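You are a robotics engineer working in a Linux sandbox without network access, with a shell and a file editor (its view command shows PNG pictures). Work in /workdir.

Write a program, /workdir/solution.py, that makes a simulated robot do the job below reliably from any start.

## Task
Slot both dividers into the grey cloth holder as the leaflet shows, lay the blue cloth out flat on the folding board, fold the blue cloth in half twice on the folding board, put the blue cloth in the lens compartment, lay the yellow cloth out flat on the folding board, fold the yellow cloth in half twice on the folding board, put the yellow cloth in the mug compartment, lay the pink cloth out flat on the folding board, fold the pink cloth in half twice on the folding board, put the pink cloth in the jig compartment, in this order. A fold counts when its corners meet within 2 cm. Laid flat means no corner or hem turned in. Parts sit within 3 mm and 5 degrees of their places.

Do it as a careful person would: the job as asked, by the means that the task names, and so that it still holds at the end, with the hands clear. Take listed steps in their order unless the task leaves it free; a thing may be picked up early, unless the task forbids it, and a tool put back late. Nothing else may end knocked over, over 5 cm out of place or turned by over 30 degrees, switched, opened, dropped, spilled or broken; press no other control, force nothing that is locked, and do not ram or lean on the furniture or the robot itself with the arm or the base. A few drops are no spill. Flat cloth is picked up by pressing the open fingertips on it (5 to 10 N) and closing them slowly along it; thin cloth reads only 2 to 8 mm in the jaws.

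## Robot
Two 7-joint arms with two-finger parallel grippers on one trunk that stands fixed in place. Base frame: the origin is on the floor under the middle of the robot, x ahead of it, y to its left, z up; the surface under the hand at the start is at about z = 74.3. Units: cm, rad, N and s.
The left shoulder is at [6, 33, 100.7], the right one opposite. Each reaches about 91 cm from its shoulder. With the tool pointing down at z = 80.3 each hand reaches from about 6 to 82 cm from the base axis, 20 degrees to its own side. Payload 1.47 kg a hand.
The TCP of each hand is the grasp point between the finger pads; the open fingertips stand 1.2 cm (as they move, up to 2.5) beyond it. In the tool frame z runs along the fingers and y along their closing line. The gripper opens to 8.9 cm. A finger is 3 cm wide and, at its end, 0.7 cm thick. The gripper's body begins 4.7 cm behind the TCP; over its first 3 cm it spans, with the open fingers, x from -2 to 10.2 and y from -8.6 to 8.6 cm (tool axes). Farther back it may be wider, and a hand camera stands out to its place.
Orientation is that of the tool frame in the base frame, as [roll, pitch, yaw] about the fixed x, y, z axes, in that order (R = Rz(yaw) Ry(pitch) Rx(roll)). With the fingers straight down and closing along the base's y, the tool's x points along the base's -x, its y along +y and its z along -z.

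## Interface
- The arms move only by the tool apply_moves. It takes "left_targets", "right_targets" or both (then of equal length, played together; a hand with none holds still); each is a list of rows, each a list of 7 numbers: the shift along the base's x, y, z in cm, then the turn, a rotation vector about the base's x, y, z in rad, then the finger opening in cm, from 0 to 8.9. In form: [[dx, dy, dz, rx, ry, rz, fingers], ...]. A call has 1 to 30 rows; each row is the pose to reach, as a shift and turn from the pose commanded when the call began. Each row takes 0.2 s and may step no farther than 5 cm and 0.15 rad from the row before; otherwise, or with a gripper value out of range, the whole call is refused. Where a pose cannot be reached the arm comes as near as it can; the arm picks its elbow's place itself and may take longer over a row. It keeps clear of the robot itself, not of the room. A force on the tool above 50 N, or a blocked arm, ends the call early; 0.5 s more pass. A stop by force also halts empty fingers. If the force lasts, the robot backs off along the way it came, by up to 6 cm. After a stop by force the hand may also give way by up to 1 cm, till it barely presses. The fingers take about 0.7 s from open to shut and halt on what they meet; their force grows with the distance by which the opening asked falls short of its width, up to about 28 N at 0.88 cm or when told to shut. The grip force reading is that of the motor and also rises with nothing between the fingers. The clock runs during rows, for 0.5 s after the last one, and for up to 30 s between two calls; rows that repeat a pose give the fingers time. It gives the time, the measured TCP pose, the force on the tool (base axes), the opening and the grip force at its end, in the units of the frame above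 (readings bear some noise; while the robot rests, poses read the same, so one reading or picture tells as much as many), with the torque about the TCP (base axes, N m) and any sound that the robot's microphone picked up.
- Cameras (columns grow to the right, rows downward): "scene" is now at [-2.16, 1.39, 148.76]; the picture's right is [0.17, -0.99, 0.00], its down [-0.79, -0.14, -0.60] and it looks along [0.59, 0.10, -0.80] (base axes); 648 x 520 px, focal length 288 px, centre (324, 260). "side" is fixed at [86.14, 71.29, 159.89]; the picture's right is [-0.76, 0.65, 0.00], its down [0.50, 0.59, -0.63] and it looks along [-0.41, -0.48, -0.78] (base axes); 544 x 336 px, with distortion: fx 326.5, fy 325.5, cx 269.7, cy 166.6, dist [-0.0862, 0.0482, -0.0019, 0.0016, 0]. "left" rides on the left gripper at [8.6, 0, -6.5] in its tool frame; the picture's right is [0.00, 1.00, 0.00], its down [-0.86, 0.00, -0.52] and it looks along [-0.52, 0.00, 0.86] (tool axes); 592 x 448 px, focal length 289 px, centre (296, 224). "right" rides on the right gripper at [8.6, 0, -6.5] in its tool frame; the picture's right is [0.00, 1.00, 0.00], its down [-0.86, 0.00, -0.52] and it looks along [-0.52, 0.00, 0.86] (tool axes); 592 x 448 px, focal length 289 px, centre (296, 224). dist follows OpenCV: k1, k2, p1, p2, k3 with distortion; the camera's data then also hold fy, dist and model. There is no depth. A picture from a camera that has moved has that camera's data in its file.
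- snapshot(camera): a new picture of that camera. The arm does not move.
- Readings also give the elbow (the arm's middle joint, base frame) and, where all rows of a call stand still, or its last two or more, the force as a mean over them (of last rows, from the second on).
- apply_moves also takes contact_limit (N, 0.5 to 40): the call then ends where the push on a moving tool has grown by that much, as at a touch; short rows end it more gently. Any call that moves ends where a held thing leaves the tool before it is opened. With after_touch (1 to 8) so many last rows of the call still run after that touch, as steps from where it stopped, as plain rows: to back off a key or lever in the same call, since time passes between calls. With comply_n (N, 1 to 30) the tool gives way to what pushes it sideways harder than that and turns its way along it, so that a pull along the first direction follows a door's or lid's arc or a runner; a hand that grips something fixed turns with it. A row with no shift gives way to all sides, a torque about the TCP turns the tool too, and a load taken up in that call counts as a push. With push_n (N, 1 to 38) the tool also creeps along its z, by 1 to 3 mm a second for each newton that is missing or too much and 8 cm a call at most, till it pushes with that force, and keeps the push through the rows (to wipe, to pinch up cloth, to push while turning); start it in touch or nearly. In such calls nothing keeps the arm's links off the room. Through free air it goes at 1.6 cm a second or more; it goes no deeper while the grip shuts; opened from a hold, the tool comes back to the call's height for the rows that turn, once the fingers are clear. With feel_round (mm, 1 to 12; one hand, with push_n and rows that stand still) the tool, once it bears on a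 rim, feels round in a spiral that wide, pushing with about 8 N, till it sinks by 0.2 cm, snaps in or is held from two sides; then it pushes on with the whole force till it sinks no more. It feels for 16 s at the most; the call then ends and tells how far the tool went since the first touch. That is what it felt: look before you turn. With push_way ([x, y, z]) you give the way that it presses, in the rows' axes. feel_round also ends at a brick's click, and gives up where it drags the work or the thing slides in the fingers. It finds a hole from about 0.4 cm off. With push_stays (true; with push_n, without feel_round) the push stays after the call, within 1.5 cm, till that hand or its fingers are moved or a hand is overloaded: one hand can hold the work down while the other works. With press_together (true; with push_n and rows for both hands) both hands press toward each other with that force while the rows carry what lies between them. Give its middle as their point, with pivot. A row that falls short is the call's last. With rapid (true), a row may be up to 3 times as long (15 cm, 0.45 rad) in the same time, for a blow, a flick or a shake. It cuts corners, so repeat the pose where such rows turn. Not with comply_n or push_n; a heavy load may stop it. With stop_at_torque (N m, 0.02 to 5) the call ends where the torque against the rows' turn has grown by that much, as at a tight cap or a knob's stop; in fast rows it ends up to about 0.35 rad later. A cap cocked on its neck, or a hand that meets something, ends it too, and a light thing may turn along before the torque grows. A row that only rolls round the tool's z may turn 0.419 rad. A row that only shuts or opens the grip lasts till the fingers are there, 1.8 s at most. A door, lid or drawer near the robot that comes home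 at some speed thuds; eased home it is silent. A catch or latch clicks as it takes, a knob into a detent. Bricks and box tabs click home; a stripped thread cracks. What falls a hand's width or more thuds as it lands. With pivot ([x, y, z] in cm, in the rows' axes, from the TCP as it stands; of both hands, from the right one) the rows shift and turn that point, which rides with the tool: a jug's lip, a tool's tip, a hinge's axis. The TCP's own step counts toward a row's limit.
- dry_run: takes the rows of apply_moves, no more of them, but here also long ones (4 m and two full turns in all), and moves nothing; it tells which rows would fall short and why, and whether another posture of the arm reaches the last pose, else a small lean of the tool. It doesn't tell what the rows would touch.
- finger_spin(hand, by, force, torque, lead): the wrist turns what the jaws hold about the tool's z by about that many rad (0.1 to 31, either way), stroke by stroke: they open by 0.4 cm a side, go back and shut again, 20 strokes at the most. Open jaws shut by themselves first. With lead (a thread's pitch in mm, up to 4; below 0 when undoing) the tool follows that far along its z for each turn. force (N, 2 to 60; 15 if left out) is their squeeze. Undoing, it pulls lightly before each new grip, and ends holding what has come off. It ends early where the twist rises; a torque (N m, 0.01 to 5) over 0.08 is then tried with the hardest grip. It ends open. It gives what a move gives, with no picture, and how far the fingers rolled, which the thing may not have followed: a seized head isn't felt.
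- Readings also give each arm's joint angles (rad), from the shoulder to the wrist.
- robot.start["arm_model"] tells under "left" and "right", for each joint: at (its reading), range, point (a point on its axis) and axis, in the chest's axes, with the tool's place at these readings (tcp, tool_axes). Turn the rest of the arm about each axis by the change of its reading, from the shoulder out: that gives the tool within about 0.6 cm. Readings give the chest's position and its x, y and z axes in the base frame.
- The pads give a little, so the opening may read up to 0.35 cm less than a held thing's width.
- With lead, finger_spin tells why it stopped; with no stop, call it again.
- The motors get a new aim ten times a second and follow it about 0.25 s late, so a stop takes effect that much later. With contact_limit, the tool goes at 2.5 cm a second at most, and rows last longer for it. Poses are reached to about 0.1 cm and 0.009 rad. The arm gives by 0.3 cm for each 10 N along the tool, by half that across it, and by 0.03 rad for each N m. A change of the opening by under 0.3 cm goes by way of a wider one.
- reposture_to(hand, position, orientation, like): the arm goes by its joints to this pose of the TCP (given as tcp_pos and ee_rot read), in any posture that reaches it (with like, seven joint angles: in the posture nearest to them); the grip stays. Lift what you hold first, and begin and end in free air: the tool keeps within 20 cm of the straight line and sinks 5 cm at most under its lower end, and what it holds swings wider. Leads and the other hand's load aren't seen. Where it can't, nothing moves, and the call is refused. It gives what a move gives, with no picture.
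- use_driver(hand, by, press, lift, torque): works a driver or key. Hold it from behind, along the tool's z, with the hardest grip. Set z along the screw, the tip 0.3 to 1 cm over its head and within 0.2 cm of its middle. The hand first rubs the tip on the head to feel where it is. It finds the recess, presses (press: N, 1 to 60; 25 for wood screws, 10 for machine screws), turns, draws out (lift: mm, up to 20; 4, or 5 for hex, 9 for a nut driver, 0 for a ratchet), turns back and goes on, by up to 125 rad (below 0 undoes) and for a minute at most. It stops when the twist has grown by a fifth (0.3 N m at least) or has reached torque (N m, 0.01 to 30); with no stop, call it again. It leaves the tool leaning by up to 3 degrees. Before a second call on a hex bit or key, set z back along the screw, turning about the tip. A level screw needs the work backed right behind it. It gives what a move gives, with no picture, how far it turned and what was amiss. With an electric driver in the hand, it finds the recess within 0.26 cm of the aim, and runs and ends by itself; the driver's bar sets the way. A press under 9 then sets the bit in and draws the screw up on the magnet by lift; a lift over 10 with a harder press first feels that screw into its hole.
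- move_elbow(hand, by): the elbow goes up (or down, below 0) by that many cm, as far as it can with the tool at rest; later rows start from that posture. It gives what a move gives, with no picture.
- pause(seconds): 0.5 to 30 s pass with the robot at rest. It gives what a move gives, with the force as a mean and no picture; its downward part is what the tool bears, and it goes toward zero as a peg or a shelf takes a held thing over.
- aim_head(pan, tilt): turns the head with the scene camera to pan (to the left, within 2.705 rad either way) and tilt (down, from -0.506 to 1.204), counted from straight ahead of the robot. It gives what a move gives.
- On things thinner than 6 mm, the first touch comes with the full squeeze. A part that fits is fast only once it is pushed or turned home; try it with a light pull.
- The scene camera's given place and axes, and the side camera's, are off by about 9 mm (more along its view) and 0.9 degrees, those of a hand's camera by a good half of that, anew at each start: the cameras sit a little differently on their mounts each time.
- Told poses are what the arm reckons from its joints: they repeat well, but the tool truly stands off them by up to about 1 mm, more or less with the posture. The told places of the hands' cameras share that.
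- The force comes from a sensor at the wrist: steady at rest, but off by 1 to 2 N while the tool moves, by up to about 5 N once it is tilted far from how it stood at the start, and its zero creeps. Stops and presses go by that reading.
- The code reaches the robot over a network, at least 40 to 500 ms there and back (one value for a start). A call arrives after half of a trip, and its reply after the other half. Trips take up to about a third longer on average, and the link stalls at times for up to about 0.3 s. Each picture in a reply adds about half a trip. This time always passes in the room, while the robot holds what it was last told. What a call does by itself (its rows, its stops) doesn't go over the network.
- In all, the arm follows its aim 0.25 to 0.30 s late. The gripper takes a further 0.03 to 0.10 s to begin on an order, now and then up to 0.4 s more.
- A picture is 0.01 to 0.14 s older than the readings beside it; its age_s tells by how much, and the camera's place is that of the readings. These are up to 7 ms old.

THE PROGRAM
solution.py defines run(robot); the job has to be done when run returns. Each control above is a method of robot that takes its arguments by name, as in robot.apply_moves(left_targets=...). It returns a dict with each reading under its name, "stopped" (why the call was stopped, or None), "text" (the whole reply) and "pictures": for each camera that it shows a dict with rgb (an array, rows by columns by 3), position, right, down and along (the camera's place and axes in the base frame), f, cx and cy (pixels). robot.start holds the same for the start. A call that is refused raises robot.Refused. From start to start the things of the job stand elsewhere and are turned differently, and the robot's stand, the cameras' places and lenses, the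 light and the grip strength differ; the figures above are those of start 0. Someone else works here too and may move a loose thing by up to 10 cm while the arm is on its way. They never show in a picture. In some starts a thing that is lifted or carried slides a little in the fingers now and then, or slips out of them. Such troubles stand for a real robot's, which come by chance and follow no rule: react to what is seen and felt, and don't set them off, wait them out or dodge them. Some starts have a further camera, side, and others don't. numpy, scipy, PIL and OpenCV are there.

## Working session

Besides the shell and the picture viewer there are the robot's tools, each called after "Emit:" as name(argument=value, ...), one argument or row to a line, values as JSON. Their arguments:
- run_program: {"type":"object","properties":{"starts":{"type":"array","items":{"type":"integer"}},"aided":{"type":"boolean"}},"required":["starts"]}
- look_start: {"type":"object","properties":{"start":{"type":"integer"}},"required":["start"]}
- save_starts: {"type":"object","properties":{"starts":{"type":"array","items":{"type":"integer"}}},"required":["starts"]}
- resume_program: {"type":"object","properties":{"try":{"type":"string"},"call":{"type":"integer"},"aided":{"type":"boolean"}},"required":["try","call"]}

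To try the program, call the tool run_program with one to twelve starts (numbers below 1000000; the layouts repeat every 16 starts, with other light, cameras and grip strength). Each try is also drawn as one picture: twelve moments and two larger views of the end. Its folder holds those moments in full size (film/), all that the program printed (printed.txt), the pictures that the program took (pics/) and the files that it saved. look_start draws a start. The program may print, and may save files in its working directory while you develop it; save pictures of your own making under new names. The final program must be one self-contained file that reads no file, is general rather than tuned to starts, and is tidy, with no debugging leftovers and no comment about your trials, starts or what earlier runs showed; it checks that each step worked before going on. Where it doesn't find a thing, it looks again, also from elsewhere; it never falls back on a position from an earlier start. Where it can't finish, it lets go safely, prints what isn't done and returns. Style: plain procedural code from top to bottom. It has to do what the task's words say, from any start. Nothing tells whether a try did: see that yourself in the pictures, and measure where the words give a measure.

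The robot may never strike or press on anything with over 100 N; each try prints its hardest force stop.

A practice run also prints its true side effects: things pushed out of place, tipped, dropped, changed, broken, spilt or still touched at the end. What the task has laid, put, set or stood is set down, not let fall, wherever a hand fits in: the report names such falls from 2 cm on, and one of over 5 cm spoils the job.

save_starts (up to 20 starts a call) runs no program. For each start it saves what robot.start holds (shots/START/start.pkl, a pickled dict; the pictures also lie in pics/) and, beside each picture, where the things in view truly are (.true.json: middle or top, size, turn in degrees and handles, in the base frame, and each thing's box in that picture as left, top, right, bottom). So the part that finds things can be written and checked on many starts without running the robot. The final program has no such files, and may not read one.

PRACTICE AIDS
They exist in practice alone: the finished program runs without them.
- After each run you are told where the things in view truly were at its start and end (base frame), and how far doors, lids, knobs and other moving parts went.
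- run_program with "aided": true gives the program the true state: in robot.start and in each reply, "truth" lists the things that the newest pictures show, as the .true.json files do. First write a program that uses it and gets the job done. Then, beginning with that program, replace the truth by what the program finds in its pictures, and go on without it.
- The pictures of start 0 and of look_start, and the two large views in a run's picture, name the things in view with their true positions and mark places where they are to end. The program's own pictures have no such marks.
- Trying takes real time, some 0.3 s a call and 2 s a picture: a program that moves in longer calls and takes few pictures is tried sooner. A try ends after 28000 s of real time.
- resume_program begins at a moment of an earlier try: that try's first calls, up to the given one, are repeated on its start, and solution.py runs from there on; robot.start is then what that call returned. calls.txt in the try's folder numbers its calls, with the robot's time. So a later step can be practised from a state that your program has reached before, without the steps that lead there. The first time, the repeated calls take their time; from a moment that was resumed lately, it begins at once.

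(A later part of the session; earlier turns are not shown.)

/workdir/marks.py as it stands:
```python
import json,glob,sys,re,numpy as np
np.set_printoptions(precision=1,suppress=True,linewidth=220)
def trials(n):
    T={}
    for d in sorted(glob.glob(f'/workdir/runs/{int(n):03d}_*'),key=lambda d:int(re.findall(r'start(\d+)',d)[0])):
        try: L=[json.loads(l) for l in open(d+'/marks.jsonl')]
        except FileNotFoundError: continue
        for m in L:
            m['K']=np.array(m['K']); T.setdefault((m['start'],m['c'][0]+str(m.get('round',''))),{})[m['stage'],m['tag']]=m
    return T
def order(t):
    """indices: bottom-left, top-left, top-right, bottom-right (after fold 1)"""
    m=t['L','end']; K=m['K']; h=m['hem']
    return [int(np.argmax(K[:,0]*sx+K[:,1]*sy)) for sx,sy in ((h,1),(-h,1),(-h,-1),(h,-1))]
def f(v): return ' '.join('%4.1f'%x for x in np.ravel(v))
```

```bash
cd /workdir && cat src/45_outline.py
```

```text
# ---------------------------------------------------------------- the shape of a cloth

def cross(a, b):
    return a[..., 0] * b[..., 1] - a[..., 1] * b[..., 0]


def area_of(outline):
    return cross(outline, np.roll(outline, -1, axis=0)).sum() / 2


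def depth_in(outline, point):
    """How far a point lies inside an outline; below zero outside."""
    return cv2.pointPolygonTest(outline.astype(np.float32), (float(point[0]), float(point[1])), True)


def cloth_share(view, colour):
    """Per pixel, the part of it that is covered by something of the cloth's colour."""
    sure = colourfulness(view, colour) > (0.45 if colour == "yellow" else 0.25)
    sure = cv2.morphologyEx(sure.astype(np.uint8), cv2.MORPH_OPEN, np.ones((3, 3)))
    tint = cv2.GaussianBlur(view["rgb"].astype(np.float32), (0, 0), 0.6) @ np.float32(TINTS[colour])
    inner, outer = cv2.erode(sure, np.ones((5, 5))), 1 - cv2.dilate(sure, np.ones((7, 7)))
    high, low = (cv2.GaussianBlur(tint * part, (0, 0), 2.5) / (cv2.GaussianBlur(np.float32(part), (0, 0), 2.5) + 1e-4)
                 for part in (inner, outer))
    share = np.clip((tint - low) / np.maximum(high - low, 12), 0, 1)
    return np.where(inner | outer, inner, share).astype(np.float32)


def evenly_spaced(outline):
    """The outline, smoothed, running anticlockwise, with a point every millimetre."""
    outline = gaussian_filter1d(outline[::int(np.sign(area_of(outline)))], 1.5, axis=0, mode="wrap")
    closed = np.vstack([outline, outline[:1]])
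    run = np.append(0, np.cumsum(np.linalg.norm(np.diff(closed, axis=0), axis=1)))
    return np.transpose([np.interp(np.arange(0, run[-1], 0.1), run, c) for c in closed.T])


def cloth_outline(view, colour, z):
    """The outline of the cloth as if it lay at this height, or None. Labels and table legs are too slim for it."""
    share = cloth_share(view, colour)
    points = level_grid((5, -110), (110, 100), z, 2)
    covered = (resample(view, share, points)[0] > 0.5).astype(np.uint8)
    depth = cv2.distanceTransform(covered, cv2.DIST_L2, 5) / 2
    if depth.max() < 3.3:
        return None
    parts = cv2.connectedComponents(covered)[1]
    rough = points[(parts == parts.flat[depth.argmax()]) & (depth > 2.2), :2]
    fine = level_grid(rough.min(axis=0) - 8, rough.max(axis=0) + 8, z, 10)
    outline = patches(resample(view, share, fine)[0] > 0.5, 0)[0]
    return evenly_spaced(fine[outline[:, 1], outline[:, 0], :2])


def fitted_line(points):
    """A point on the best line through these points, its direction along them, and their scatter."""
    middle = points.mean(axis=0)
    way = np.linalg.svd(points - middle, full_matrices=False)[2][0]
    way *= np.sign((points[-1] - points[0]) @ way)
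    return middle, way, np.std(cross(points - middle, way))


def stretch_of(outline, first, last):
    return outline.take(range(first, last if last > first else last + len(outline)), axis=0, mode="wrap")


def corners_of(outline):
    """The outline's corners in turn. Their flaw is 0 if sharp and square, and about 1 if doubtful."""
    before, after = outline - np.roll(outline, 25, axis=0), np.roll(outline, -25, axis=0) - outline
    bend = gaussian_filter1d(np.arctan2(cross(before, after), (before * after).sum(axis=1)), 2, mode="wrap")
    found = []
    for i in np.flatnonzero((bend > 0.5) & (bend == maximum_filter1d(bend, 51, mode="wrap"))):
        a, into, rough_a = fitted_line(stretch_of(outline, i - 55, i - 10))
        b, out, rough_b = fitted_line(stretch_of(outline, i + 10, i + 55))
        place = a + into * cross(b - a, out) / max(cross(into, out), 0.3)
        blunt = np.linalg.norm(stretch_of(outline, i - 15, i + 15) - place, axis=1).min()
        askew = np.arctan2(cross(into, out), into @ out) - np.pi / 2
        flaw = np.linalg.norm([askew / 0.6, blunt / 1.2, rough_a / 0.35, rough_b / 0.35])
        found.append({"index": i, "place": place if blunt < 0.7 else outline[i], "flaw": min(flaw, 1.5)})
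    return found


def edges_of(outline):
    """The long stretches between two corners, with a flaw that is low for a whole edge of the cloth."""
    found = []
    for first, last in itertools.permutations(corners_of(outline), 2):
        chord = last["place"] - first["place"]
        between = stretch_of(outline, first["index"], last["index"])
        bulge = np.abs(cross(between - first["place"], unit(chord))).max()
        spare = np.linalg.norm(chord) - CLOTH
        misfit = spare / 1.5 if spare > 0 else min(-spare / 5, 0.7 - spare / 15)
        if HANDS_APART + 3 < np.linalg.norm(chord) and bulge < 6:
            found.append({"ends": (first["place"], last["place"]), "span": np.linalg.norm(chord),
                          "length": min(max(len(between) / 10, CLOTH + spare), CLOTH + spare + 2, CLOTH),
                          "flaw": np.linalg.norm([first["flaw"], last["flaw"], bulge / 3, misfit])})
    return found


def quadrangle(outline):
    """The four-sided figure that fits an outline: its corners, anticlockwise."""
    box = cv2.boxPoints(cv2.minAreaRect(outline.astype(np.float32)))
    ends = sorted(np.linalg.norm(outline - corner, axis=1).argmin() for corner in box)
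    sides = [stretch_of(outline, first, last) for first, last in zip(ends, np.roll(ends, -1))]
    found = []
    for before, after in zip(sides[-1:] + sides[:-1], sides):
        (a, into, _), (b, out, _) = fitted_line(before[-70:][:62]), fitted_line(after[:70][-62:])
        found.append(a + into * cross(b - a, out) / max(cross(into, out), 0.3))
    return np.array(found)


def side_lengths(figure):
    return np.linalg.norm(np.roll(figure, -1, axis=0) - figure, axis=1)


def fills(outline, sides, slack):
    """True if the outline is that of a rectangle with these two sides, or one that is shorter by up to the slack."""
    figure = quadrangle(outline)
    missing = max(-depth_in(outline, corner) for corner in figure)
    spare = np.sort(side_lengths(figure)) - np.repeat(sorted(sides), 2)
    return (area_of(outline) > np.prod(np.subtract(sides, 0.58 * slack)) and missing < slack / 2
            and -slack < spare.min() and spare.max() < slack / 2)


def lies_flat(outline, leeway=0.0):
    """True if the outline is that of the whole cloth, with no corner or hem turned in."""
    box = cv2.boxPoints(cv2.minAreaRect(outline.astype(np.float32)))
    diagonals = [unit(corner - box.mean(axis=0)) for corner in box]
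    tips = np.array([outline[(outline @ way).argmax()] for way in diagonals])
    blunt = max(np.ptp(cross(outline[(tip - outline) @ way < 1], way)) for tip, way in zip(tips, diagonals))
    return (area_of(outline) > (0.925 - 0.02 * leeway) * CLOTH ** 2 and blunt < 3.4 + 0.6 * leeway
            and side_lengths(tips).min() > CLOTH - 2.1 - 0.7 * leeway)
```

```bash
cd /workdir && cat src/50_cloth.py
```

```text
# ---------------------------------------------------------------- finding and gripping cloth

V = {"shake": 0, "lift": 0.25, "crease": 0, "pin": 1, "d2": 2.5}  #D


def on_board(job, xy):
    """Board coordinates of a point or of points."""
    return (np.asarray(xy)[..., :2] - job["board"][:2]) @ np.column_stack(
        [heading(job["board"][3]), heading(job["board"][3] + np.pi / 2)])


def board_point(job, x, y):
    return from_frame(job["board"], [x, y, 0])[:2]


def holder_gap(job, xy):
    """How far a point lies outside the holder."""
    return np.abs(into_frame(job["holder"], [*xy[:2], 0])[:2]).max() - HOLDER / 2


def ground(job, xy):
    """The height of the board or the table at a point."""
    return job["board"][2] if np.abs(on_board(job, xy)).max() < BOARD / 2 + 1 else job["table"]


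def nearer_hand(job, xy):
    """The hand on whose side of the board a point lies; on the board, the one that reaches it better."""
    aside = on_board(job, xy)[1]
    if abs(aside) > BOARD / 2:
        return "left" if aside > 0 else "right"
    return min(HANDS, key=lambda h: abs(np.linalg.norm(xy[:2] - job["shoulder"][h][:2]) - 47))


def seen_whole(view, outline, z):
    """True if neither the picture's border nor the open fingers cut the outline."""
    pixels = project(view, np.column_stack([outline, np.full(len(outline), z)]))
    aside, low = ((pixels - [view["cx"], view["cy"]]) / view["f"]).T
    return in_picture(view, pixels, 4).all() and not np.any((low > 0.13) & (np.abs(aside) > 0.3))


def find_cloth(job, colour, place=None, height=46.0, above=0.2):
    """The cloth's outline, from a close look at where it should be, or else wherever it is."""
    z = job["board"][2] + above

    def finder(view):
        return cloth_outline(view, colour, z)

    for _ in range(5):
        if place is None:
            park(job)
            outline = head_search(job, finder)
            if outline is None:
                outline = hand_search(job, finder, from_frame(job["board"], SEARCH_PLACES))
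            if outline is None:
                break
        else:
            hand = nearer_hand(job, place)
            park(job, [OTHER[hand]])
            view = look_at(job, hand, [*place, z], height)
            untwist(job, hand)
            outline = finder(view)
            if outline is not None and seen_whole(view, outline, z):
                others = (cloth_outline(view, other, z) for other in LABELS if other != colour)
                job["others"] = [other for other in others if other is not None]
                return outline
            height = min(height + 6, 58)
        place = None if outline is None else (outline.min(axis=0) + outline.max(axis=0)) / 2
    raise Unfinished("it is not to be seen")


def still_there(job, hand, colour, outline):
    """True if the cloth round the waiting hand lies as the outline says."""
    view = look(job, hand)
    q = job["pose"][hand]
    middle = q[:2] + heading(q[3])
    points = level_grid(middle - 6, middle + 6, job["board"][2] + 0.4, 1)
    share, seen = resample(view, cloth_share(view, colour), points)
    seen &= project(view, points)[..., 1] < view["cy"] + 0.1 * view["f"]
    depths = np.array([depth_in(outline, point) for point in points[seen]])
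    return np.sum(((share[seen] > 0.5) != (depths > 0)) & (np.abs(depths) > 1.0)) < 5


def leaning_along(job, hand, q):
    """The pose, leaning as far as the arm needs, but so that both fingertips stay at one height."""
    way = heading(q[3]) * np.sign(np.cos(q[3] - azimuth(job, hand, q)))
    leant = [changed(q, lean=q[4:6] + lean * way) for lean in np.arange(0, 0.3, 0.03)]
    return next((p for p in leant if stretch(job, hand, p) < ARM_LENGTH - 1.2), None)


def reaching(job, hand, q):
    leant = leaning_along(job, hand, q)
    return within_reach(job, hand, q) if leant is None else leant


def work_fingers(job, hand, openings, drift, force):
    """Go through these openings while pressing down; the hand shifts by the drift for each cm that they grow."""
    rows = [[*(w - job["opening"][hand]) * np.append(drift, 0), 0, 0, 0, w] for w in openings]
    send(job, {hand: rows}, push_n=force, push_way=DOWN)


def holds_cloth(job, hands):
    return all(0.02 < job["reply"][h + "_opening"] < 2.2 for h in hands)


def hover(job, grips):
    """Bring the open hands over their grips."""
    return move(job, {h: reaching(job, h, changed(q, by=(0, 0, 10))) for h, q in grips.items()}, hold=1)


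def pinch(job, hand, grip, drift):
    """Press the open fingers on the cloth and shut them. True if they then hold some."""
    above = 4.5 if holder_gap(job, grip) > 2 else 8
    if not move(job, {hand: changed(reaching(job, hand, grip), by=(0, 0, above))}):
        return False
    touch_down(job, hand, grip[2] - 1.0, step=0.4)
    work_fingers(job, hand, [grip[6]] * 3 + list(np.arange(grip[6] - 0.5, -0.1, -0.5)), drift, 5.5)
    return holds_cloth(job, [hand])


def holding_pose(job, hand, xy, z, yaw, lean):
    """The shut pose whose lowest point is at this height."""
    q = reaching(job, hand, pose(xy, z, yaw, lean))
    return changed(q, by=(0, 0, np.abs(tool_axes(q)[2, :2]) @ (FINGER / 2, 0.7)))


def let_cloth_go(job, hands, opening=4.5):
    """Open the fingers just clear of what is under them and take the hands up."""
    rise(job, hands, job["board"][2] + 0.8)
    move(job, {h: changed(commanded(job, h), opening=max(opening, job["opening"][h])) for h in hands}, hold=3)
    clear_cloth(job, hands)


def clear_cloth(job, hands):
    rise(job, hands, job["board"][2] + 5, step=1.5)
    rise(job, hands, job["board"][2] + 11)


def slide(job, ways):
    """Press the fingertips on the cloth at their first poses and slide it along through the others."""
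    ways = {h: [reaching(job, h, q) for q in way] for h, way in ways.items()}
    park(job, [h for h in HANDS if h not in ways])
    if hover(job, {h: way[0] for h, way in ways.items()}) and move(
            job, {h: changed(way[0], by=(0, 0, 2.5)) for h, way in ways.items()}):
        for hand, way in ways.items():
            touch_down(job, hand, way[0][2] - 1.8, force=4, step=0.4)
        ways = {h: [changed(q, z=job["pose"][h][2]) for q in way[:1] * 3 + way] for h, way in ways.items()}
        move(job, ways, step=1.0, turn=0.1, hold=1, push_n=6, push_way=DOWN)
    clear_cloth(job, ways)


def shove(job, point, along, goal, turn):
    """Slide and turn the cloth under one hand, with its open fingertips one behind the other along a direction."""
    hand = nearer_hand(job, goal)
    yaw = wrapped(along + np.pi / 2, azimuth(job, hand, goal) - turn / 2, np.pi)
    first = pose(point, job["board"][2], yaw, opening=8.5)
    slide(job, {hand: [first, changed(first, xy=goal, yaw=yaw + turn)]})


def room_on(job, outline, direction):
    """How far one can go from the middle of the cloth while staying well on it and on the board."""
    middle = middle_of(outline)
    return next(r for r in np.arange(0, BOARD, 0.5) if depth_in(outline, middle + r * direction) < 2.5
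                or np.abs(on_board(job, middle + r * direction)).max() > BOARD / 2 - 1.5)


def swivel(job, outline, turn):
    """Turn the cloth and bring it to the middle of the board, under both hands if there is room for them."""
    farthest = ((outline - middle_of(outline)) @ heading(job["board"][3] - turn)).max()
    centre, parts = board_point(job, min(CLOTH / 2 - farthest, 0), 0), int(abs(turn) / 1.9) + 1
    turn /= parts
    for _ in range(parts):
        middle = middle_of(outline)
        yaws = job["board"][3] - turn / 2 + (0.95 - abs(turn) / 2) * np.linspace(-1, 1, 7)
        yaw = max(yaws, key=lambda a: sum(room_on(job, outline, outer_side(h, a)) for h in HANDS))
        room = {h: min(room_on(job, outline, outer_side(h, yaw)), 12) for h in HANDS}
        if sum(room.values()) < HANDS_APART + 2:
            shove(job, middle, yaw + np.pi / 2, centre, turn)
        else:
            slide(job, {h: [pose(middle + t * (centre - middle) + room[h] * outer_side(h, yaw + t * turn),
                                 job["board"][2], yaw + t * turn) for t in np.linspace(0, 1, 13)] for h in HANDS})
        outline = centre + (outline - middle) @ np.array([heading(turn), heading(turn + np.pi / 2)])


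# ---------------------------------------------------------------- laying a cloth out

def grab(job, hand, outline, point):
    """Pinch a crumpled cloth just inside a corner of its outline. True if it is held."""
    around = outline[np.linalg.norm(outline - point, axis=1) < 7].mean(axis=0)
    inward = bearing(0.8 * around + 0.2 * middle_of(outline) - point)
    xy = point + 3.6 * heading(inward)
    grip = pose(xy, ground(job, xy), wrapped(inward + np.pi / 2, azimuth(job, hand, xy), np.pi), opening=4.0)
    park(job, [OTHER[hand]])
    if hover(job, {hand: grip}) and pinch(job, hand, grip, (0, 0)):
        mark(job, DBG["colour"], "pinched")  #D
        return True
    let_cloth_go(job, [hand])
    return False


def drag(job, hand, way, turn):
    """Pull the held cloth along points (x, y, height) of the board, turning the hand, and smooth the pinch out."""
    yaws = job["pose"][hand][3] + turn * np.minimum(np.linspace(0, 1.5, len(way)), 1)
    points = from_frame(job["board"], way)
    if move(job, {hand: [reaching(job, hand, pose(p, p[2], yaw)) for p, yaw in zip(points, yaws)]}, step=2.2):
        closing = outer_side(hand, yaws[-1])
        touch_down(job, hand, job["table"] - 0.3)
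        work_fingers(job, hand, [0.7] * 3 + list(np.arange(0.7, 5, 0.35)) + [4.5],
                     closing * np.sign(closing @ (points[-1] - points[-2])[:2]) / 2, 5)
    let_cloth_go(job, [hand])


def apart_from_others(job, point):
    """How far a point is from the other cloths, including what may be hidden of them."""
    return min((-depth_in(cv2.convexHull(o.astype(np.float32)), point) for o in job["others"]), default=99.0)


def leading_point(job, outline, towards, attempt):
    """A point of the outline by which to pull the cloth that way: a corner if there is one, away from other cloths."""
    middle = middle_of(outline)
    choice = [(c["place"], c["flaw"]) for c in corners_of(outline)] + [(point, 1.7) for point in outline[::25]]
    costs = [flaw - 2.5 * unit(point - middle) @ unit(towards) + max(9 - apart_from_others(job, point), 0) / 2
             for point, flaw in choice]
    return choice[np.argsort(costs)[attempt // 2 % 3]][0]


def fetch_cloth(job, outline, attempt):
    """Drag a cloth from the table on to the board, which also pulls it open."""
    middle = middle_of(outline)
    hand = nearer_hand(job, middle)
    side = SIDE[hand]
    point = leading_point(job, outline, heading(job["board"][3] - side * 2.0), attempt)
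    if grab(job, hand, outline, point):
        x, y = on_board(job, job["pose"][hand])
        way = [(x, y - side, 1.2), (min(x, 6), min(y * side - 3, 18) * side, 1.2), (7, 10 * side, 1.2),
               (7, 4 * side, 1.2), (-1, -4 * side, 1.2), (-7.5, -10.5 * side, 1.1)]
        drag(job, hand, way, wrapped(job["board"][3] - side * 2.36 - bearing(point - middle)))


def pull_open(job, outline, attempt):
    """Draw a corner of a bunched cloth out as far as the board allows, having made room for that."""
    middle = middle_of(outline)
    point = leading_point(job, outline, heading(2.4 * attempt), 0)
    way = on_board(job, point) - on_board(job, middle)
    end = 12 * way / np.abs(way).max()
    shift = board_point(job, *-0.45 * end) - middle
    shove(job, middle, bearing(point - middle), middle + shift, 0)
    hand = nearer_hand(job, job["board"])
    if grab(job, hand, outline + shift, point + shift):
        start = on_board(job, job["pose"][hand])
        drag(job, hand, [(*start, 2), (*(start + end) / 2, 3), (*end, 1.2)], 0)


def wall_gap(job, xy):
    """How far a point is from the holder's walls and dividers."""
    local = np.abs(into_frame(job["holder"], [*xy, 0])[:2])
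    return max(holder_gap(job, xy), min(*local, *HOLDER / 2 - local))


def shake_out(job, outline, height):
    """Lift a folded cloth by its top layer, so that it falls open, and lay it on the board towards the robot."""
    middle = middle_of(outline)
    choice = [middle + share * (point - middle) for point in outline[::40] for share in (0, 0.3, 0.6)]
    xy = max(choice, key=lambda p: min(wall_gap(job, p), 6) + min(depth_in(outline, p), 2.5) + 0.01 * on_board(job, p)[0]
             - 0.01 * abs(on_board(job, p)[1] - on_board(job, middle)[1]))
    hand = nearer_hand(job, xy)
    yaw = max(job["holder"][3] + np.array([0, np.pi / 2]),
              key=lambda a: min(wall_gap(job, xy + 3 * outer_side(h, a)) for h in HANDS))
    grip = pose(xy, ground(job, xy), wrapped(yaw, azimuth(job, hand, xy), np.pi), opening=4.5)
    park(job, [OTHER[hand]])
    if hover(job, {hand: grip}) and pinch(job, hand, grip, (0, 0)):
        x, y = on_board(job, xy)
        top = [(x - 2, y, height * 0.7), (x - 8, y, height)] if height < HANG else [(x, y, height + 5), (10, 0, height + 5), (10, 0, height - 3)]
        drag(job, hand, top + [(-13, 0, 1.5)], 0)
    else:
        let_cloth_go(job, [hand])


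def hem_grips(job, ends):
    """Both hands' grips at the ends of a hem, and how far apart they are once shut.

    The fingers close along the hem, or aslant as far as it takes to keep the hands apart."""
    span, inward = np.linalg.norm(ends[1] - ends[0]), bearing(ends[1] - ends[0]) + np.pi / 2
    along = np.clip((span - HANDS_APART) / 2, INSET, BITE)
    across = np.sqrt(BITE ** 2 + INSET ** 2 - along ** 2)
    slant = np.pi / 2 * (BITE - along) / (BITE - INSET)
    grips = {}
    for hand, corner in zip(("right", "left"), ends):
        yaw = wrapped(inward + np.pi, job["board"][3]) + SIDE[hand] * slant
        xy = corner + across * heading(inward) + along * heading(inward + SIDE[hand] * np.pi / 2)
        grips[hand] = pose(xy + 2 * outer_side(hand, yaw), ground(job, xy), yaw, opening=4.0)
    return grips, span - 2 * along


def outer_side(hand, yaw):
    """The direction from the inner finger to the outer one, of a hand that holds a hem."""
    return heading(yaw + SIDE[hand] * np.pi / 2)


def take_hem(job, colour, outline, grips):
    """Pinch the cloth with each hand, the inner finger staying put. Unless both hold it, it is let go."""
    if not (hover(job, grips) and all(still_there(job, h, colour, outline) for h in HANDS)):
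        return False
    for hand, grip in grips.items():
        for _ in range(2):
            if pinch(job, hand, grip, outer_side(hand, grip[3]) / 2):
                break
            rise(job, [hand], grip[2] + 5.5)
    if holds_cloth(job, HANDS):
        mark(job, colour, "pinched")  #D
        return True
    let_cloth_go(job, HANDS)
    return False


def draw_out(job, apart, course, lean=0.0):
    """Lift the hem that the hands hold, set it square across the board and take it along a course of (x, height)."""
    outward = np.mean([job["pose"][h][3] for h in HANDS])
    rising = min(job["pose"][h][2] for h in HANDS) < job["board"][2] + 10
    ways = {}
    for hand in HANDS:
        q = job["pose"][hand]
        points = from_frame(job["board"], [(x, SIDE[hand] * apart / 2, z) for x, z in course])
        way = [changed(q, by=-6 * heading(outward), z=job["board"][2] + 12)] if rising else []
        way += [pose(p, p[2], q[3] + job["board"][3] - outward, lean * heading(job["board"][3])) for p in points]
        ways[hand] = [reaching(job, hand, p) for p in way]
    if not move(job, ways, step=2.2):
        move(job, {h: ways[h][-1:] for h in HANDS}, step=2.2)


def shake(job):
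    """Swing the cloth that hangs from both hands to and fro, so that its creases fall open."""
    rows = [[*x * heading(job["board"][3]), 0, 0, 0, 0, 0] for x in (3, 6, 0, -6, 0, 6, 0, -6, 0, 4, 0, -2, 0, 0, 0, 0)]
    mark(job, DBG["colour"], "hang")  #D
    send(job, {h: rows for h in HANDS}, rapid=True)
    mark(job, DBG["colour"], "shaken")  #D


def pull_pleat(job, hand, first):
    """Open the fingers on the cloth, the inner one staying put, and ease off so that it doesn't snap back."""
    openings = [first] * 3 + list(np.arange(first, 4.65, 0.35)) + [4.6, 4.2]
    work_fingers(job, hand, openings, outer_side(hand, job["pose"][hand][3]) / 2, 3)


def steer_hem(job, middle, yaw, apart, course):
    """Take the held hem near its place, by stages of (slack, distance before the place, height, step)."""
    for slack, back, height, step in course:
        places = {h: middle + (apart - slack) / 2 * outer_side(h, yaw) - back * heading(yaw) for h in HANDS}
        yaws = {h: job["pose"][h][3] + yaw - np.mean([job["pose"][g][3] for g in HANDS]) for h in HANDS}
        move(job, {h: holding_pose(job, h, places[h], job["board"][2] + height, yaws[h], -0.03 * outer_side(h, yaws[h]))
                   for h in HANDS}, step=step)
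        mark(job, DBG["colour"], "steer %.1f %.1f" % (slack, back))  #D


def lay_hem(job, middle, yaw, apart, height):
    """Set the pinches down with their flaps trailing outward. In turn one hand pins the cloth, the other flattens it."""
    steer_hem(job, middle, yaw, apart, [(0, 0.3, height + 1.4, 0.9), (1.6, 0, height + 0.5, 0.4), (0, 0, height + 0.35, 0.4)])
    mark(job, DBG["colour"], "held")  #D
    for hand in HANDS:
        touch_down(job, hand, job["table"] - 0.3)
    for first, hand in itertools.product((0.7, 2.4), HANDS):
        set_fingers(job, [OTHER[hand]], job["opening"][OTHER[hand]], 3, push_n=9, push_way=DOWN, push_stays=True)
        if job["opening"][hand] > first:
            lifted = changed(job["pose"][hand], by=(0, 0, 1.6))
            closer = changed(lifted, by=(first - lifted[6]) / 2 * outer_side(hand, lifted[3]), opening=first)
            move(job, {hand: [lifted, lifted, closer, closer, changed(closer, by=(0, 0, -1.3))]}, step=0.8)
            touch_down(job, hand, job["table"] - 0.3, force=2)
        pull_pleat(job, hand, first)
        mark(job, DBG["colour"], "pull %s %d" % (hand, first))  #D
    mark(job, DBG["colour"], "open"); snap(job, HANDS, "open")  #D
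    clear_cloth(job, HANDS)


def spread(job, apart):
    """Shake the held cloth out, wipe its lower end up over the table's edge and draw it out flat over the board."""
    front, end = job["front"], CLOTH / 2 - 3
    room = min(np.linalg.norm(board_point(job, front, 0) - job["shoulder"][h][:2]) - 12.5 for h in HANDS)
    behind = front - np.clip(room, 0, 5)
    draw_out(job, apart, [(-8, HANG + 5)])
    if V["shake"]:
        shake(job)
    draw_out(job, apart, [(behind, HANG + 4), (behind, HANG), (behind + 2, HANG - 8)], -0.2)
    mark(job, DBG["colour"], "behind"); snap(job, ["scene"], "hang")  #D
    draw_out(job, apart, [(front + 7, HANG - 8), (front + 13, HANG - 6), (end - 5, 6), (end - 1.5, 2.5)])
    lay_hem(job, board_point(job, end, 0), job["board"][3], apart, 0)


def turn_to_far_side(job, edge):
    """The turn of the cloth that would make this edge its far one."""
    return wrapped(job["board"][3] + np.pi / 2 - bearing(edge["ends"][1] - edge["ends"][0]))


def in_both_hands_reach(job, edge):
    corners = on_board(job, edge["ends"])
    return (abs(turn_to_far_side(job, edge)) < 0.75 and np.abs(corners[:, 0]).max() < BOARD / 2 + 1
            and min(apart_from_others(job, corner) for corner in edge["ends"]) > 2
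            and min(holder_gap(job, corner) for corner in edge["ends"]) > 3)


def lay_out(job, colour, place):
    """Work on the cloth till it lies flat and square on the board. Its outline then."""
    spreads, turns, near_misses = 0, 0, 0
    for attempt in range(40):
        outline = find_cloth(job, colour, place)
        place, middle, flat = job["board"][:2], middle_of(outline), lies_flat(outline, np.clip(near_misses / 6 - 0.3, 0, 1))
        near_misses += lies_flat(outline, 1)
        favour = 3 if flat else 0.3 * turns if turns else (0.2, 0.1, -1)[min(spreads, 2)]
        edge = min(edges_of(outline), default=None,
                   key=lambda e: e["flaw"] + 0.05 * abs(turn_to_far_side(job, e)) - favour * in_both_hands_reach(job, e))
        if holder_gap(job, middle) <= 2:
            mark(job, colour, "unfold")  #D
            shake_out(job, outline, HANG + 3)
        elif np.abs(on_board(job, middle)).max() > BOARD / 2:
            mark(job, colour, "fetch")  #D
            fetch_cloth(job, outline, attempt)
        elif edge is None or turns > 2:
            mark(job, colour, "pull")  #D
            pull_open(job, outline, attempt)
            turns = 0
        elif not in_both_hands_reach(job, edge) or flat and np.abs(on_board(job, outline)).max() > BOARD / 2:
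            mark(job, colour, "turn%.1f" % turn_to_far_side(job, edge))  #D
            swivel(job, outline, turn_to_far_side(job, edge))
            spreads, turns = 0, turns + 1
        elif flat:
            mark(job, colour, "end")  #D
            return outline
        else:
            variants(job, colour, attempt); mark(job, colour, "spread")  #D
            grips, apart = hem_grips(job, edge["ends"])
            if take_hem(job, colour, outline, grips):
                spread(job, apart + edge["length"] - edge["span"] - 0.4)
            spreads, turns = spreads + 1, 0
    raise Unfinished("it would not lie flat")
```

```bash
cd /workdir && cat src/60_fold.py; cat exp/dbg.py
```

```text
# ---------------------------------------------------------------- folding and stowing

def edge_towards(figure, direction):
    """The figure's corners, beginning with the two of the side that faces a direction."""
    middles = (figure + np.roll(figure, -1, axis=0)) / 2 - figure.mean(axis=0)
    return np.roll(figure, -np.argmax([unit(middle) @ heading(direction) for middle in middles]), axis=0)


def corner_in_view(job, hand, colour, guess, outward):
    """The tip of the corner that points that way near a place, or else the middle of the board."""
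    view = look(job, hand)
    points = level_grid(guess - 7, guess + 7, job["board"][2] + 0.4, 10)
    covered = cv2.medianBlur(resample(view, cloth_share(view, colour), points)[0], 3) > 0.5
    found = points[covered, :2]
    return found[(found @ heading(outward)).argmax()] if len(found) else job["board"][:2]


def lower_hem(job, colour):
    """The middle and yaw of the hem that lies ahead of the hands, or None if it is curled or askew."""
    forward = job["board"][3]
    left, right = (corner_in_view(job, h, colour, board_point(job, 7, SIDE[h] * CLOTH / 2), forward + SIDE[h] * np.pi / 4)
                   for h in HANDS)
    V.update(seen_left=rnd(left - job["board"][:2]), seen_right=rnd(right - job["board"][:2])); mark(job, colour, "servo" if job["pose"]["left"][2] > 79 else "servo2")  #D
    slack, yaw = max(CLOTH - np.linalg.norm(left - right), 0), wrapped(bearing(left - right) - np.pi / 2, forward)
    x, y = on_board(job, (left + right) / 2)
    y -= 0.7 * np.clip(y, -slack / 2, slack / 2)        # a wave in the hem is on the side that falls short
    return (board_point(job, x, y), yaw) if slack < 2.6 and abs(yaw - forward) < 0.14 else None


def press_crease(job, outline):
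    """Press the strip's fold flat, from its middle to its ends."""
    a, b = edge_towards(quadrangle(outline), job["board"][3] + np.pi)[:2]
    hand, yaw = nearer_hand(job, job["board"]), bearing(b - a) + np.pi / 2
    for y in (4.7, -4.7, -8.2, 8.2):
        place = (a + b) / 2 + y * unit(b - a) + 0.8 * heading(yaw)
        move(job, {hand: reaching(job, hand, pose(place, job["board"][2] + 3, yaw, opening=7))})
        touch_down(job, hand, job["table"] - 1, force=5, step=0.45)
        rise(job, [hand], job["board"][2] + 3, step=1.5)
    clear_cloth(job, [hand])


def fold_once(job, colour, outline, attempt):
    """Lift the flat cloth by its far corners, lay its lower half down and bring those corners back on to its end.

    Gives the outline of the strip, or None if the fold did not come out well."""
    apart = CLOTH - 2 * BITE - 0.4
    grips, _ = hem_grips(job, edge_towards(quadrangle(outline), job["board"][3])[:2])
    if not take_hem(job, colour, outline, grips):
        return None
    draw_out(job, apart, [(4, HANG + 4), (15, HANG + 4), (15, HANG - 1), (7, HANG - 5.5), (-8, 7), (-5, 10.5), (-2, 10), (1, 6)])
    hem = lower_hem(job, colour)
    if hem is None or not holds_cloth(job, HANDS):
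        spread(job, apart)
        swivel(job, find_cloth(job, colour, job["board"][:2]), np.pi / (1 + attempt % 2))      # curling corners are better held
        return None
    steer_hem(job, *hem, apart, [(0, INSET + 1.5, 2.8, 1.5), (0, INSET + 0.3, 1.4 + V["lift"], 0.7)])
    middle, yaw = lower_hem(job, colour) or hem
    lay_hem(job, middle - INSET * heading(yaw), yaw, apart, V["lift"])
    outline = find_cloth(job, colour, job["board"][:2], 38, 0.4)
    if V["crease"] and fills(outline, (CLOTH, CLOTH / 2), 3.2):  #D
        mark(job, colour, "loose"); press_crease(job, outline); outline = find_cloth(job, colour, job["board"][:2], 38, 0.4)  #D
    V["fig"] = rnd(on_board(job, quadrangle(outline))); mark(job, colour, "end")  #D
    if fills(outline, (CLOTH, CLOTH / 2), 3.2):
        return outline
    shake_out(job, outline, 11)
    return None


def rolled(hold, xy, z, roll, opening=0.0):
    """The pose with the lower fingertip at a place and the fingers pointing forward by the roll.

    A hold tells which way is forward, to which side the camera stands out and how far the wrist leans to the left."""
    forward, side, pitch = hold
    turn = Rotation.from_euler("xyz", [-pitch, -roll, forward]).as_matrix()
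    shorter = FINGER_LINK - np.sqrt(FINGER_LINK ** 2 - (opening / 2 - 0.9) ** 2)
    middle = np.append(xy, z) + turn @ [np.sign(roll) * opening / 2, 0, -shorter]
    return pose_of(middle, turn @ tool_axes(pose(xy, z, side * np.pi / 2)), forward + side * np.pi / 2, opening)


def scoop(job, hand, point, hold, depth, thickness):
    """Grip the cloth flat where it hangs over the table's edge: one finger lifts it from below, the other shuts on it.

    True if what the fingers then hold is within a range of thickness."""
    corner = FINGER / 2 * np.sin(hold[2])
    under = min(job["front"] - on_board(job, point)[0] - 0.3 - corner * np.sin(SCOOP_ROLL), 0.6 * depth)
    room = np.clip(point[0] - PLATFORM - 3, 0, 1)
    low = -min(under - 0.05, 1.45 + room) / np.tan(SCOOP_ROLL) - room
    course = [(7, 6, 7.6), (-0.4, 3, 7.6), (-0.9, 1.2, 7.6), (-0.4, -room - corner, 7.6), (under - 0.05, low, 7.6),
              (under, 0.6, 7.6), (depth - 0.4, 0.9, 7.6), (depth, 1.0, 0), (depth - 0.2, 1.4, 2.4)]
    way = [rolled(hold, point + x * heading(hold[0]), job["table"] + corner + z, SCOOP_ROLL, opening)
           for x, z, opening in course]

    def take(*steps, **options):
        return move(job, {hand: [way[i] for i in steps]}, **options)

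    park(job, [OTHER[hand]])
    if take(0, 1):
        under_cloth = take(2, 3, 4, step=0.5, contact_limit=8) or job["pose"][hand][2] < way[3][2] + 0.3
        for _ in range(3 * (under_cloth and take(5, 6, step=0.5, contact_limit=8))):
            take(7, step=0.4, hold=2)
            snap(job, [hand], "scoop"); mark(job, DBG["colour"], "pinched")  #D
            if job["reply"][hand + "_opening"] < thickness[0]:
                break
            if job["reply"][hand + "_opening"] < thickness[1]:
                return True
            take(8, step=0.3, hold=2)       # a hem that stands on edge props the fingers apart
        take(*(6, 2, 1) if under_cloth else (2, 1), step=0.5)
    take(0)
    return False


def grip_at_edge(job, hand, colour, outline, aside, share, hold, layers):
    """Turn the cloth's right side to the robot, slide it out over the table's edge and grip it at a share of its length.

    Gives the cloth's corners, with the two that droop reckoned from the far ones, and the depth of the grip, or None."""
    a, b, c, d = edge_towards(quadrangle(outline), job["board"][3] - np.pi / 2)
    left, right = np.linalg.norm(a - d), np.linalg.norm(b - c)
    lengthwise, misses = layers == 2, 0
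    inside = 12.0 if lengthwise else 7.2
    for _ in range(10):
        depth = (V["d2"] if layers == 2 else SCOOP_DEPTH[layers]) + 0.6 * (misses > 0)
        thickness = 0.135 + (0.06 - 0.008 * misses) * layers, 0.28 + 0.075 * layers + 0.2 * misses
        goal = board_point(job, job["front"] - 0.3 - 0.6 * depth + inside, aside)
        outward = bearing(a + b - c - d) if lengthwise else bearing(c - d) - np.pi / 2
        turn = wrapped(job["board"][3] + np.pi - outward)
        point = (a + b) / 2 + ((share - 0.5) * (b - a) @ heading(outward) - inside) * heading(outward)
        log("@edge", rnd(turn), rnd(goal - point), rnd(on_board(job, [a, b, c, d]), 1))  #D
        if abs(turn) > 0.05 * layers or np.any(np.abs(on_board(job, goal) - on_board(job, point)) > (0.35, 1.5)):
            shove(job, point, outward + (not lengthwise) * np.pi / 2, goal, turn)
        elif V.update(fig=rnd(on_board(job, [a, b, c, d])), misses=misses) or mark(job, colour, "ready"): pass  #D
        elif scoop(job, hand, a + share * (b - a), hold, depth, thickness):
            return a, b, c, d, depth
        else:
            misses += 1
        outline = find_cloth(job, colour, goal + (left / 2 - inside) * heading(job["board"][3]), 42, 0.2 * layers)
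        mark(job, colour, "shoved")  #D
        a, b, c, d = edge_towards(quadrangle(outline), job["board"][3] + np.pi)
        if max(abs(np.linalg.norm(a - d) - left), abs(np.linalg.norm(b - c) - right)) > 3.5:
            break
        a, b = d + left * unit(a - d), c + right * unit(b - c)
    return None


def carry(job, hand, way, step, hold=0):
    """Move the hand with the cloth in it. If that is lost on the way, the hand opens and goes up."""
    move(job, {hand: way}, step=step, hold=hold)
    if holds_cloth(job, [hand]):
        return True
    let_cloth_go(job, [hand])
    return False


def slip_out(job, hand, goal, hold, z, roll, travel):
    """Raise the upper finger and draw the lower one out from under the edge."""
    back = -np.sign(roll) * heading(hold[0])
    mark(job, DBG["colour"], "held"); snap(job, [hand], "held")  #D
    move(job, {hand: rolled(hold, goal, z, roll, 2.4)}, step=0.3, hold=2)
    move(job, {hand: [rolled(hold, goal + travel * back, z + 0.3, roll * 0.7, 2.4),
                      rolled(hold, goal + (travel + 0.4) * back, z + 5, roll * 0.5, 2.4)]}, step=0.8)
    mark(job, DBG["colour"], "out")  #D


def pin_and_open(job, hand, goal, hold, floor):
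    """Hold the cloth down with the upper finger and take the lower one away, so that it drags no layer along."""
    move(job, {hand: rolled(hold, goal, floor + 0.9, 0.26)}, step=0.5)
    touch_down(job, hand, floor - 0.3)
    mark(job, DBG["colour"], "held"); snap(job, [hand], "held")  #D
    z, ahead = job["pose"][hand][2], heading(hold[0])
    way = [rolled(hold, goal + (0.2 - w) * ahead, z - 0.3 * w / (w + 0.7), 0.3 / (w + 0.7), w) for w in (0.5, 0.5, 0.5, 1.2, 1.9, 2.6)]
    move(job, {hand: way}, step=0.2, hold=2)
    mark(job, DBG["colour"], "pinned"); snap(job, [hand], "held")  #D
    move(job, {hand: [changed(way[-1], by=(0, 0, 1)), changed(way[-1], by=(*-0.8 * ahead, 5))]}, step=0.8)
    mark(job, DBG["colour"], "out")  #D


def pat(job, hand, point, outward):
    """Press the edge of a cloth down with the shut fingers, coming from inside so that it can't turn in."""
    yaw = job["pose"][hand][3]
    course = [(4.5, 7), (4.5, 3.4), (2.2, 2.4), (1.5, 1.5)]
    move(job, {hand: [holding_pose(job, hand, point - x * heading(outward), job["board"][2] + z, yaw, (0, 0))
                      for x, z in course]}, step=1.5)
    touch_down(job, hand, job["board"][2], step=0.4)
    mark(job, DBG["colour"], "pat")  #D
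    clear_cloth(job, [hand])


def midline(job):
    """Where the robot's middle lies across the board."""
    return on_board(job, np.mean(list(job["shoulder"].values()), axis=0))[1]


def fold_again(job, colour, outline):
    """Take one end of the strip at the table's edge and lay it on the other end. The outline then, or None."""
    forward, ahead = job["board"][3], heading(job["board"][3])
    aside = np.clip(midline(job) + 8, -8, 8)
    hold = forward, -1, np.clip((midline(job) - aside - 2) / 60, 0, 0.6)
    share, low, roll = 0.55, 1.8 + FINGER / 2 * np.sin(hold[2]), -0.4
    grip = grip_at_edge(job, "left", colour, outline, aside, share, hold, 2)
    if grip is None:
        return None
    a, b, c, d, depth = grip
    point = a + share * (b - a)
    start = point + depth * ahead
    goal = c + (point - b) - (depth + FLAP + 1.5 * (point - b) @ ahead) * ahead
    arc = [rolled(hold, start + (goal - start) * (t / 2 + (1 - np.cos(np.pi * t)) / 4),
                  job["board"][2] + low - 0.9 * (1 - t) + 8.3 * np.sin(np.pi * t), SCOOP_ROLL + t * (roll - SCOOP_ROLL))
           for t in np.linspace(0, 1, 13)[1:]]
    if not carry(job, "left", arc, 1.6):
        return None
    slip_out(job, "left", goal, hold, job["board"][2] + low, roll, depth + 0.5)
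    pat(job, "left", c + 1.7 * unit(d - c), forward)
    outline = find_cloth(job, colour, (c + d) / 2 - CLOTH / 4 * ahead, 30, 0.8)
    V["fig"] = rnd(on_board(job, quadrangle(outline))); mark(job, colour, "end")  #D
    return outline if fills(outline, (CLOTH / 2 + 0.5, CLOTH / 2 + 0.5), 2.8) else None


def stow(job, colour, outline):
    """Take the folded cloth by its hems, tip it up, and tip it down again in its compartment. True if it lies there."""
    forward, centre = job["board"][3], from_frame(job["holder"], LABELS[colour])[:2]
    floor = job["board"][2] + HOLDER_FLOOR
    aside = min(max(midline(job) - 3, -8), midline(job) + 8) if midline(job) < 12 else midline(job) - 7
    hold, share, low, roll = (forward, 1, 0), 0.78, 1.25, 0.42
    grip = grip_at_edge(job, "right", colour, outline, aside, share, hold, 4)
    if grip is None:
        return False
    a, b, _, _, depth = grip
    point, hang, angles = a + share * (b - a), CLOTH / 2 - 0.3 - depth, np.linspace(0, np.pi / 2, 6)
    up = [rolled(hold, point + (depth + 0.9 * hang * (1 - np.cos(t))) * heading(forward),
                 floor + 1 + hang * np.sin(t), SCOOP_ROLL - 0.15 * t) for t in angles[1:]]
    cramped = np.linalg.norm(centre - job["shoulder"]["right"][:2]) < 50 or centre[0] < PLATFORM + 30
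    hold = wrapped(job["holder"][3], forward, np.pi / 2) - cramped * np.pi / 2, 1, 0
    ahead, left = heading(hold[0]), heading(hold[0] + np.pi / 2)
    goal = centre + (depth - 5.3) * ahead - 2.8 * left
    down = [rolled(hold, goal + 0.9 * hang * (1 - np.cos(t)) * ahead, floor + low + (hang + 1 - low) * np.sin(t),
                   roll - 0.15 * t) for t in angles[::-1]]
    down = [within_reach(job, "right", q) for q in [changed(down[0], by=(*-3 * ahead, z)) for z in (9, 2.5)] + down]
    if not (carry(job, "right", up + [changed(up[-1], by=(0, 0, 9))], 1.6) and carry(job, "right", down[:1], 2.5, 2)
            and not mark(job, colour, "up")  #D
            and carry(job, "right", down[1:], 1.2)):
        return False
    if V["pin"]:
        pin_and_open(job, "right", goal, hold, floor)
    else:
        slip_out(job, "right", goal, hold, floor + low, roll, depth - 0.3)
    pat(job, "right", centre - 6.2 * ahead - 4.6 * left, hold[0] + np.pi)
    outline = find_cloth(job, colour, centre, 30, 0.8)
    V["fig"] = rnd(on_board(job, quadrangle(outline))); mark(job, colour, "end")  #D
    return np.linalg.norm(middle_of(outline) - centre) < 2.5 and 0.2 < area_of(outline) / CLOTH ** 2 < 0.33


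import time, pickle, builtins
def log(*a):
    with open("log.txt", "a") as f: f.write(" ".join(map(str, a)) + "\n")
def rnd(a, n=2): return np.round(np.asarray(a, float), n).tolist()
DBG = {"n": 0, "truth": None, "calls": 0}
_send = send
def send(job, rows, **options):
    import inspect
    t = time.time()
    r = _send(job, rows, **options)
    DBG["truth"] = r.get("truth") or DBG["truth"]; DBG["calls"] += 1
    who = ">".join([f.function for f in inspect.stack(0)[1:5] if f.function not in ("move", "g", "<module>", "_run_code", "_run_module_as_main")][:2][::-1])
    s = f"  #{DBG['calls']} [{who}] t={r['time']}"
    for h in rows:
        s += f" | {h[0]} {rnd(job['pose'][h][:6])} F={r[h+'_wrist_force']} o={r[h+'_opening']} g={r[h+'_grasp_force']}"
        if DBG.get("joints"): s += f" T={r[h+'_ft_torque']} j={rnd(r[h+'_joint angles'])}"
    extra = [l[:170] for l in r["text"].split("\n") if not l.startswith(("time", "stops so far", "left_", "right_", "chest", "head pan", "left joints", "right joints"))]
    extra = ["TOUCH" if "changed by as much as was asked" in e else "!! " + e for e in extra]
    log(s, *extra)
    if DBG.get('show'): show(DBG['show'])
    return r
_photo = photo
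def photo(job, camera):
    r = job["robot"].snapshot(camera=camera); DBG["calls"] += 1
    p = dict(r["pictures"][camera], camera=camera)
    DBG["truth"] = r.get("truth") or DBG["truth"]
    DBG["n"] += 1
    p["id"] = DBG["n"]
    d = dict(p, truth=r.get("truth"), mount={h: m.copy() for h, m in job["mount"].items()}, pose={h: q.copy() for h, q in job["pose"].items()}, tag=DBG.get("tag"),
             known={k: job[k] for k in ("board", "holder", "shoulder", "tint") if k in job})
    d["rgb"] = cv2.imencode(".png", p["rgb"])[1]
    pickle.dump(d, open(f"p{DBG['n']:03d}.pkl", "wb"))
    log(f"  #{DBG['calls']} photo p{DBG['n']:03d} {camera} {DBG.get('tag')}")
    return p
def truth(name):
    T = DBG["truth"]
    for t in (T["things"] if isinstance(T, dict) else T or []):
        if t["name"] == name: return t
def show(name):
    t = truth(name)
    log("   TRUTH", name, None if t is None else {k: t[k] for k in t if k not in ("name", "box", "size")})
def short(r):
    if isinstance(r, np.ndarray): return rnd(r) if r.size < 20 else r.shape
    if isinstance(r, (float, np.floating)): return round(float(r), 2)
    if isinstance(r, np.bool_): return bool(r)
    if isinstance(r, (tuple, list)): return [short(x) for x in r[:6]]
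    if isinstance(r, dict): return "view" if "rgb" in r else "job" if "robot" in r else {k: short(x) for k, x in r.items()}
    return r
def traced(*names):
    for name in names:
        def wrap(f, name):
            def g(*a, **k):
                old = DBG.get("tag"); DBG["tag"] = name
                try: r = f(*a, **k)
                finally: DBG["tag"] = old
                log("@" + name, *[x for x in a if isinstance(x, str)], "->", str(short(r)).replace(",", "").replace("'", "")[:300]); return r
            return g
        globals()[name] = wrap(globals()[name], name)
def layout():
    return int(np.argmin(np.linalg.norm(np.array([[50.0, 13.5, 42.8, 45.5], [50.0, -1.5, 42.3, 26.6], [40.0, -21.5, 33.3, 11.3], [50.0, 13.5, 42.8, 45.9], [45.0, -6.5, 35.3, 20.9], [45.0, 3.5, 35.7, 30.3], [50.0, 3.5, 42.0, 37.3], [45.0, -1.5, 37.6, 30.0], [45.0, 3.5, 39.4, 35.0], [45.0, 3.5, 37.0, 34.0], [45.0, 3.5, 38.0, 36.1], [45.0, 3.5, 36.4, 34.9], [50.0, 13.5, 40.8, 45.5], [40.0, -31.5, 34.0, 3.1], [50.0, 8.5, 44.8, 41.0], [55.0, 3.5, 50.0, 34.2]]) - (truth("folding board")["top"][:2] + truth("blue cloth")["centre"][:2]), axis=1)))
```

```bash
cd /workdir && python3 st.py 48 v shake lift crease pin d2; cat looks.py
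```

```text
128b0 f47s63s57s51s57s59 @634 0 0.55 1 1 3.1
128y0 f32s64t64s65t91s92s96t98 @1091 1 0.55 1 0 2.5
128p0 f53    1.00 F1 -0.1  0.7 | 0.9  1.3 z0.4 F2 -0.2  0.3 z1.6 D 1.2 S 1.3 (1.4) @1398 0 0.25 0 1 3.1
130b0 f44s76 1.00 F1 -0.4 -1.1 |-0.7 -0.8 z0.7 F2 -1.5  0.7 z0.5 D 2.2 S 2.2 (2.2) @481 0 0.25 0 0 2.5
130y0 f32s70t99 0.98 F1 -0.2 -1.4 |-0.8 -1.2 z1.5 F2  0.2  1.3 z0.6 D 5.3 @751 1 0.25 0 1 3.1
130p0 f99t89s88 1.00 F1  0.5  0.2 | 0.2  0.5 z0.3 F2  0.0  0.0 z1.2 D 0.7 S 2.7 (2.9) @1117 0 0.55 0 1 3.1
131b0 f50t94s96s99t99 0.99 F1 -0.1 -1.3 |-1.3 -1.2 z0.6 F2 -0.8  0.1 z0.4 D 3.4 S 4.0 (4.0) @662 0 0.55 1 1 2.5
131y0 f33f41s60t77s77t74s79s98 @1087 1 0.55 1 1 3.1
131p0 f54t91s91 1.00 F1  0.3  0.1 |-0.2  0.5 z0.4 F2 -0.2 -0.9 z0.9 D 0.9 S 1.4 (1.6) @1479 0 0.25 0 0 2.5
132b0 f50s95 1.00 F1 -0.6  0.3 | 1.0  1.0 z0.3 F2 -0.4  0.3 z1.3 D 1.3 S 1.6 (1.6) @515 0 0.25 1 1 3.1
132y0 f31f34s74 0.99 F1  0.1 -0.1 |-0.6  0.6 z0.5 F2  0.7 -0.2 z0.7 D 1.2 S 1.3 (1.3) @888 1 0.25 1 0 2.5
132p0 f99t90s89 1.00 abort  0.6 13.0  6.5 -12.8 @1113 0 0.55 1 1 2.5
132p1        1.00 F1  0.9 -0.4 | 0.3  0.1 z0.4 F2 -0.9 -1.1 z0.8 D 1.5 S 1.7 (2.0) @1397 0 0.55 1 1 2.5
133b0 f44s78 1.00 F1 -0.5 -0.1 | 0.8  0.2 z0.3 F2 -1.6 -0.2 z1.2 D 1.6 S 1.7 (1.8) @631 1 0.55 1 1 3.1
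133y0 f30s53t51t64s64s50t54t56 @1040 0 0.25 0 0 2.5
133p0 f33t75s82t57s59t77s75 0.98 abort  5.3  9.8  6.5 -12.2 @1561 1 0.25 0 1 3.1
135b0 f44t92s91 1.00 F1  0.0  0.9 | 0.7  1.4 z0.3 F2  1.1  0.5 z1.2 D 1.2 S 1.3 (1.7) @570 0 0.55 0 1 3.1
135y0 f33s56s72t69s71s97t99 @983 1 0.55 0 1 2.5
135p0 f49t93t86t89p87t99s99 1.00 F1 -0.2  0.5 |-0.3  0.7 z0.5 F2  1.1 -0.2 z0.9 D 1.3 @1555 0 0.25 1 1 2.5
136b0 f47t96 0.98 F1  0.2  0.4 | 0.2  0.7 z0.3 F2 -0.4 -0.1 z1.1 D 0.8 S 0.7 (1.0) @589 1 0.25 0 1 3.1
136y0 f31s64s84 0.99 F1  0.3  0.3 |-0.1  1.0 z0.3 F2  0.3 -0.3 z0.5 D 0.4 S 1.4 (1.4) @1026 0 0.55 0 1 3.1
136p0 f50t88s91 0.99 F1 -0.7 -0.3 |-0.1  0.7 z0.9 F2  0.6  0.2 z1.3 D 1.1 S 1.2 (1.2) @1414 1 0.55 0 1 2.5
137b0 f47s84 1.00 F1 -0.2 -0.4 | 0.5  0.1 z0.3 F2 -0.6  0.0 z0.7 D 1.7 S 1.9 (2.0) @510 1 0.25 1 1 3.1
137y0 f32s64 0.99 F1 -0.1  0.2 | 0.4  0.8 z0.8 F2 -0.3  0.2 z1.2 D 0.9 S 0.7 (1.2) @834 0 0.55 1 1 3.1
137p0 f52t89s88 1.00 F1  0.2 -0.3 |-0.3  0.3 z0.5 F2  0.2 -0.4 z0.9 D 0.8 S 0.7 (0.9) @1193 1 0.55 1 0 2.5
142b0 f46t78s79s98t95s94 1.00 abort  8.0  9.2  3.6 -14.2 @616 0 0.25 0 1 3.1
142y0 f33t56s55 0.98 F1  0.0  0.8 | 0.4  1.3 z0.3 F2  0.7  0.3 z0.6 D 0.8 S 1.1 (1.2) @1016 1 0.25 0 1 2.5
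142p0 f99t92s93 1.00 abort  1.0 12.4  6.4 -13.4 @1229 0 0.55 0 0 2.5
142p1        1.00 F1  1.3 -0.1 | 0.4  0.4 z0.2 F2 -0.2 -0.8 z0.9 D 1.3 S 0.6 (0.8) @1469 0 0.55 0 0 2.5
from shape import *
import json
# looks.py run rounds cols px [max] : the look before each action / at each end
ims=[]; n=int(sys.argv[3]); k=float(sys.argv[4]); mx=int(sys.argv[5]) if len(sys.argv)>5 else 99
for a in sys.argv[2].split(','):
    s,c,r=re.match(r'(\d+)(\D)(\d*)',a).groups(); c={'b':'blue','y':'yellow','p':'pink'}[c]
    d=f'/workdir/runs/{int(sys.argv[1]):03d}_start{s}'
    M=[m for m in map(json.loads,open(d+'/marks.jsonl')) if m['c']==c and (not r or str(m['round']) in r) and re.match('fetch|pull$|turn|spread|unfold|end|comb|over',m['tag'])][:mx]
    ims+=[draw(load(f"{d}/p{m['pic']:03d}.pkl"),c,k,18,text=f"{s}{c[0]}{m['round']} {m['pic']} {m['stage']} {m['tag']}") for m in M]
mont(ims,'/workdir/view/a.png',n,1); print(len(ims))
```

```bash
cd /workdir && timeout 200 python3 looks.py 48 128b,128y,131y,133y,135y 8 5.4 8
```

```text
37
```

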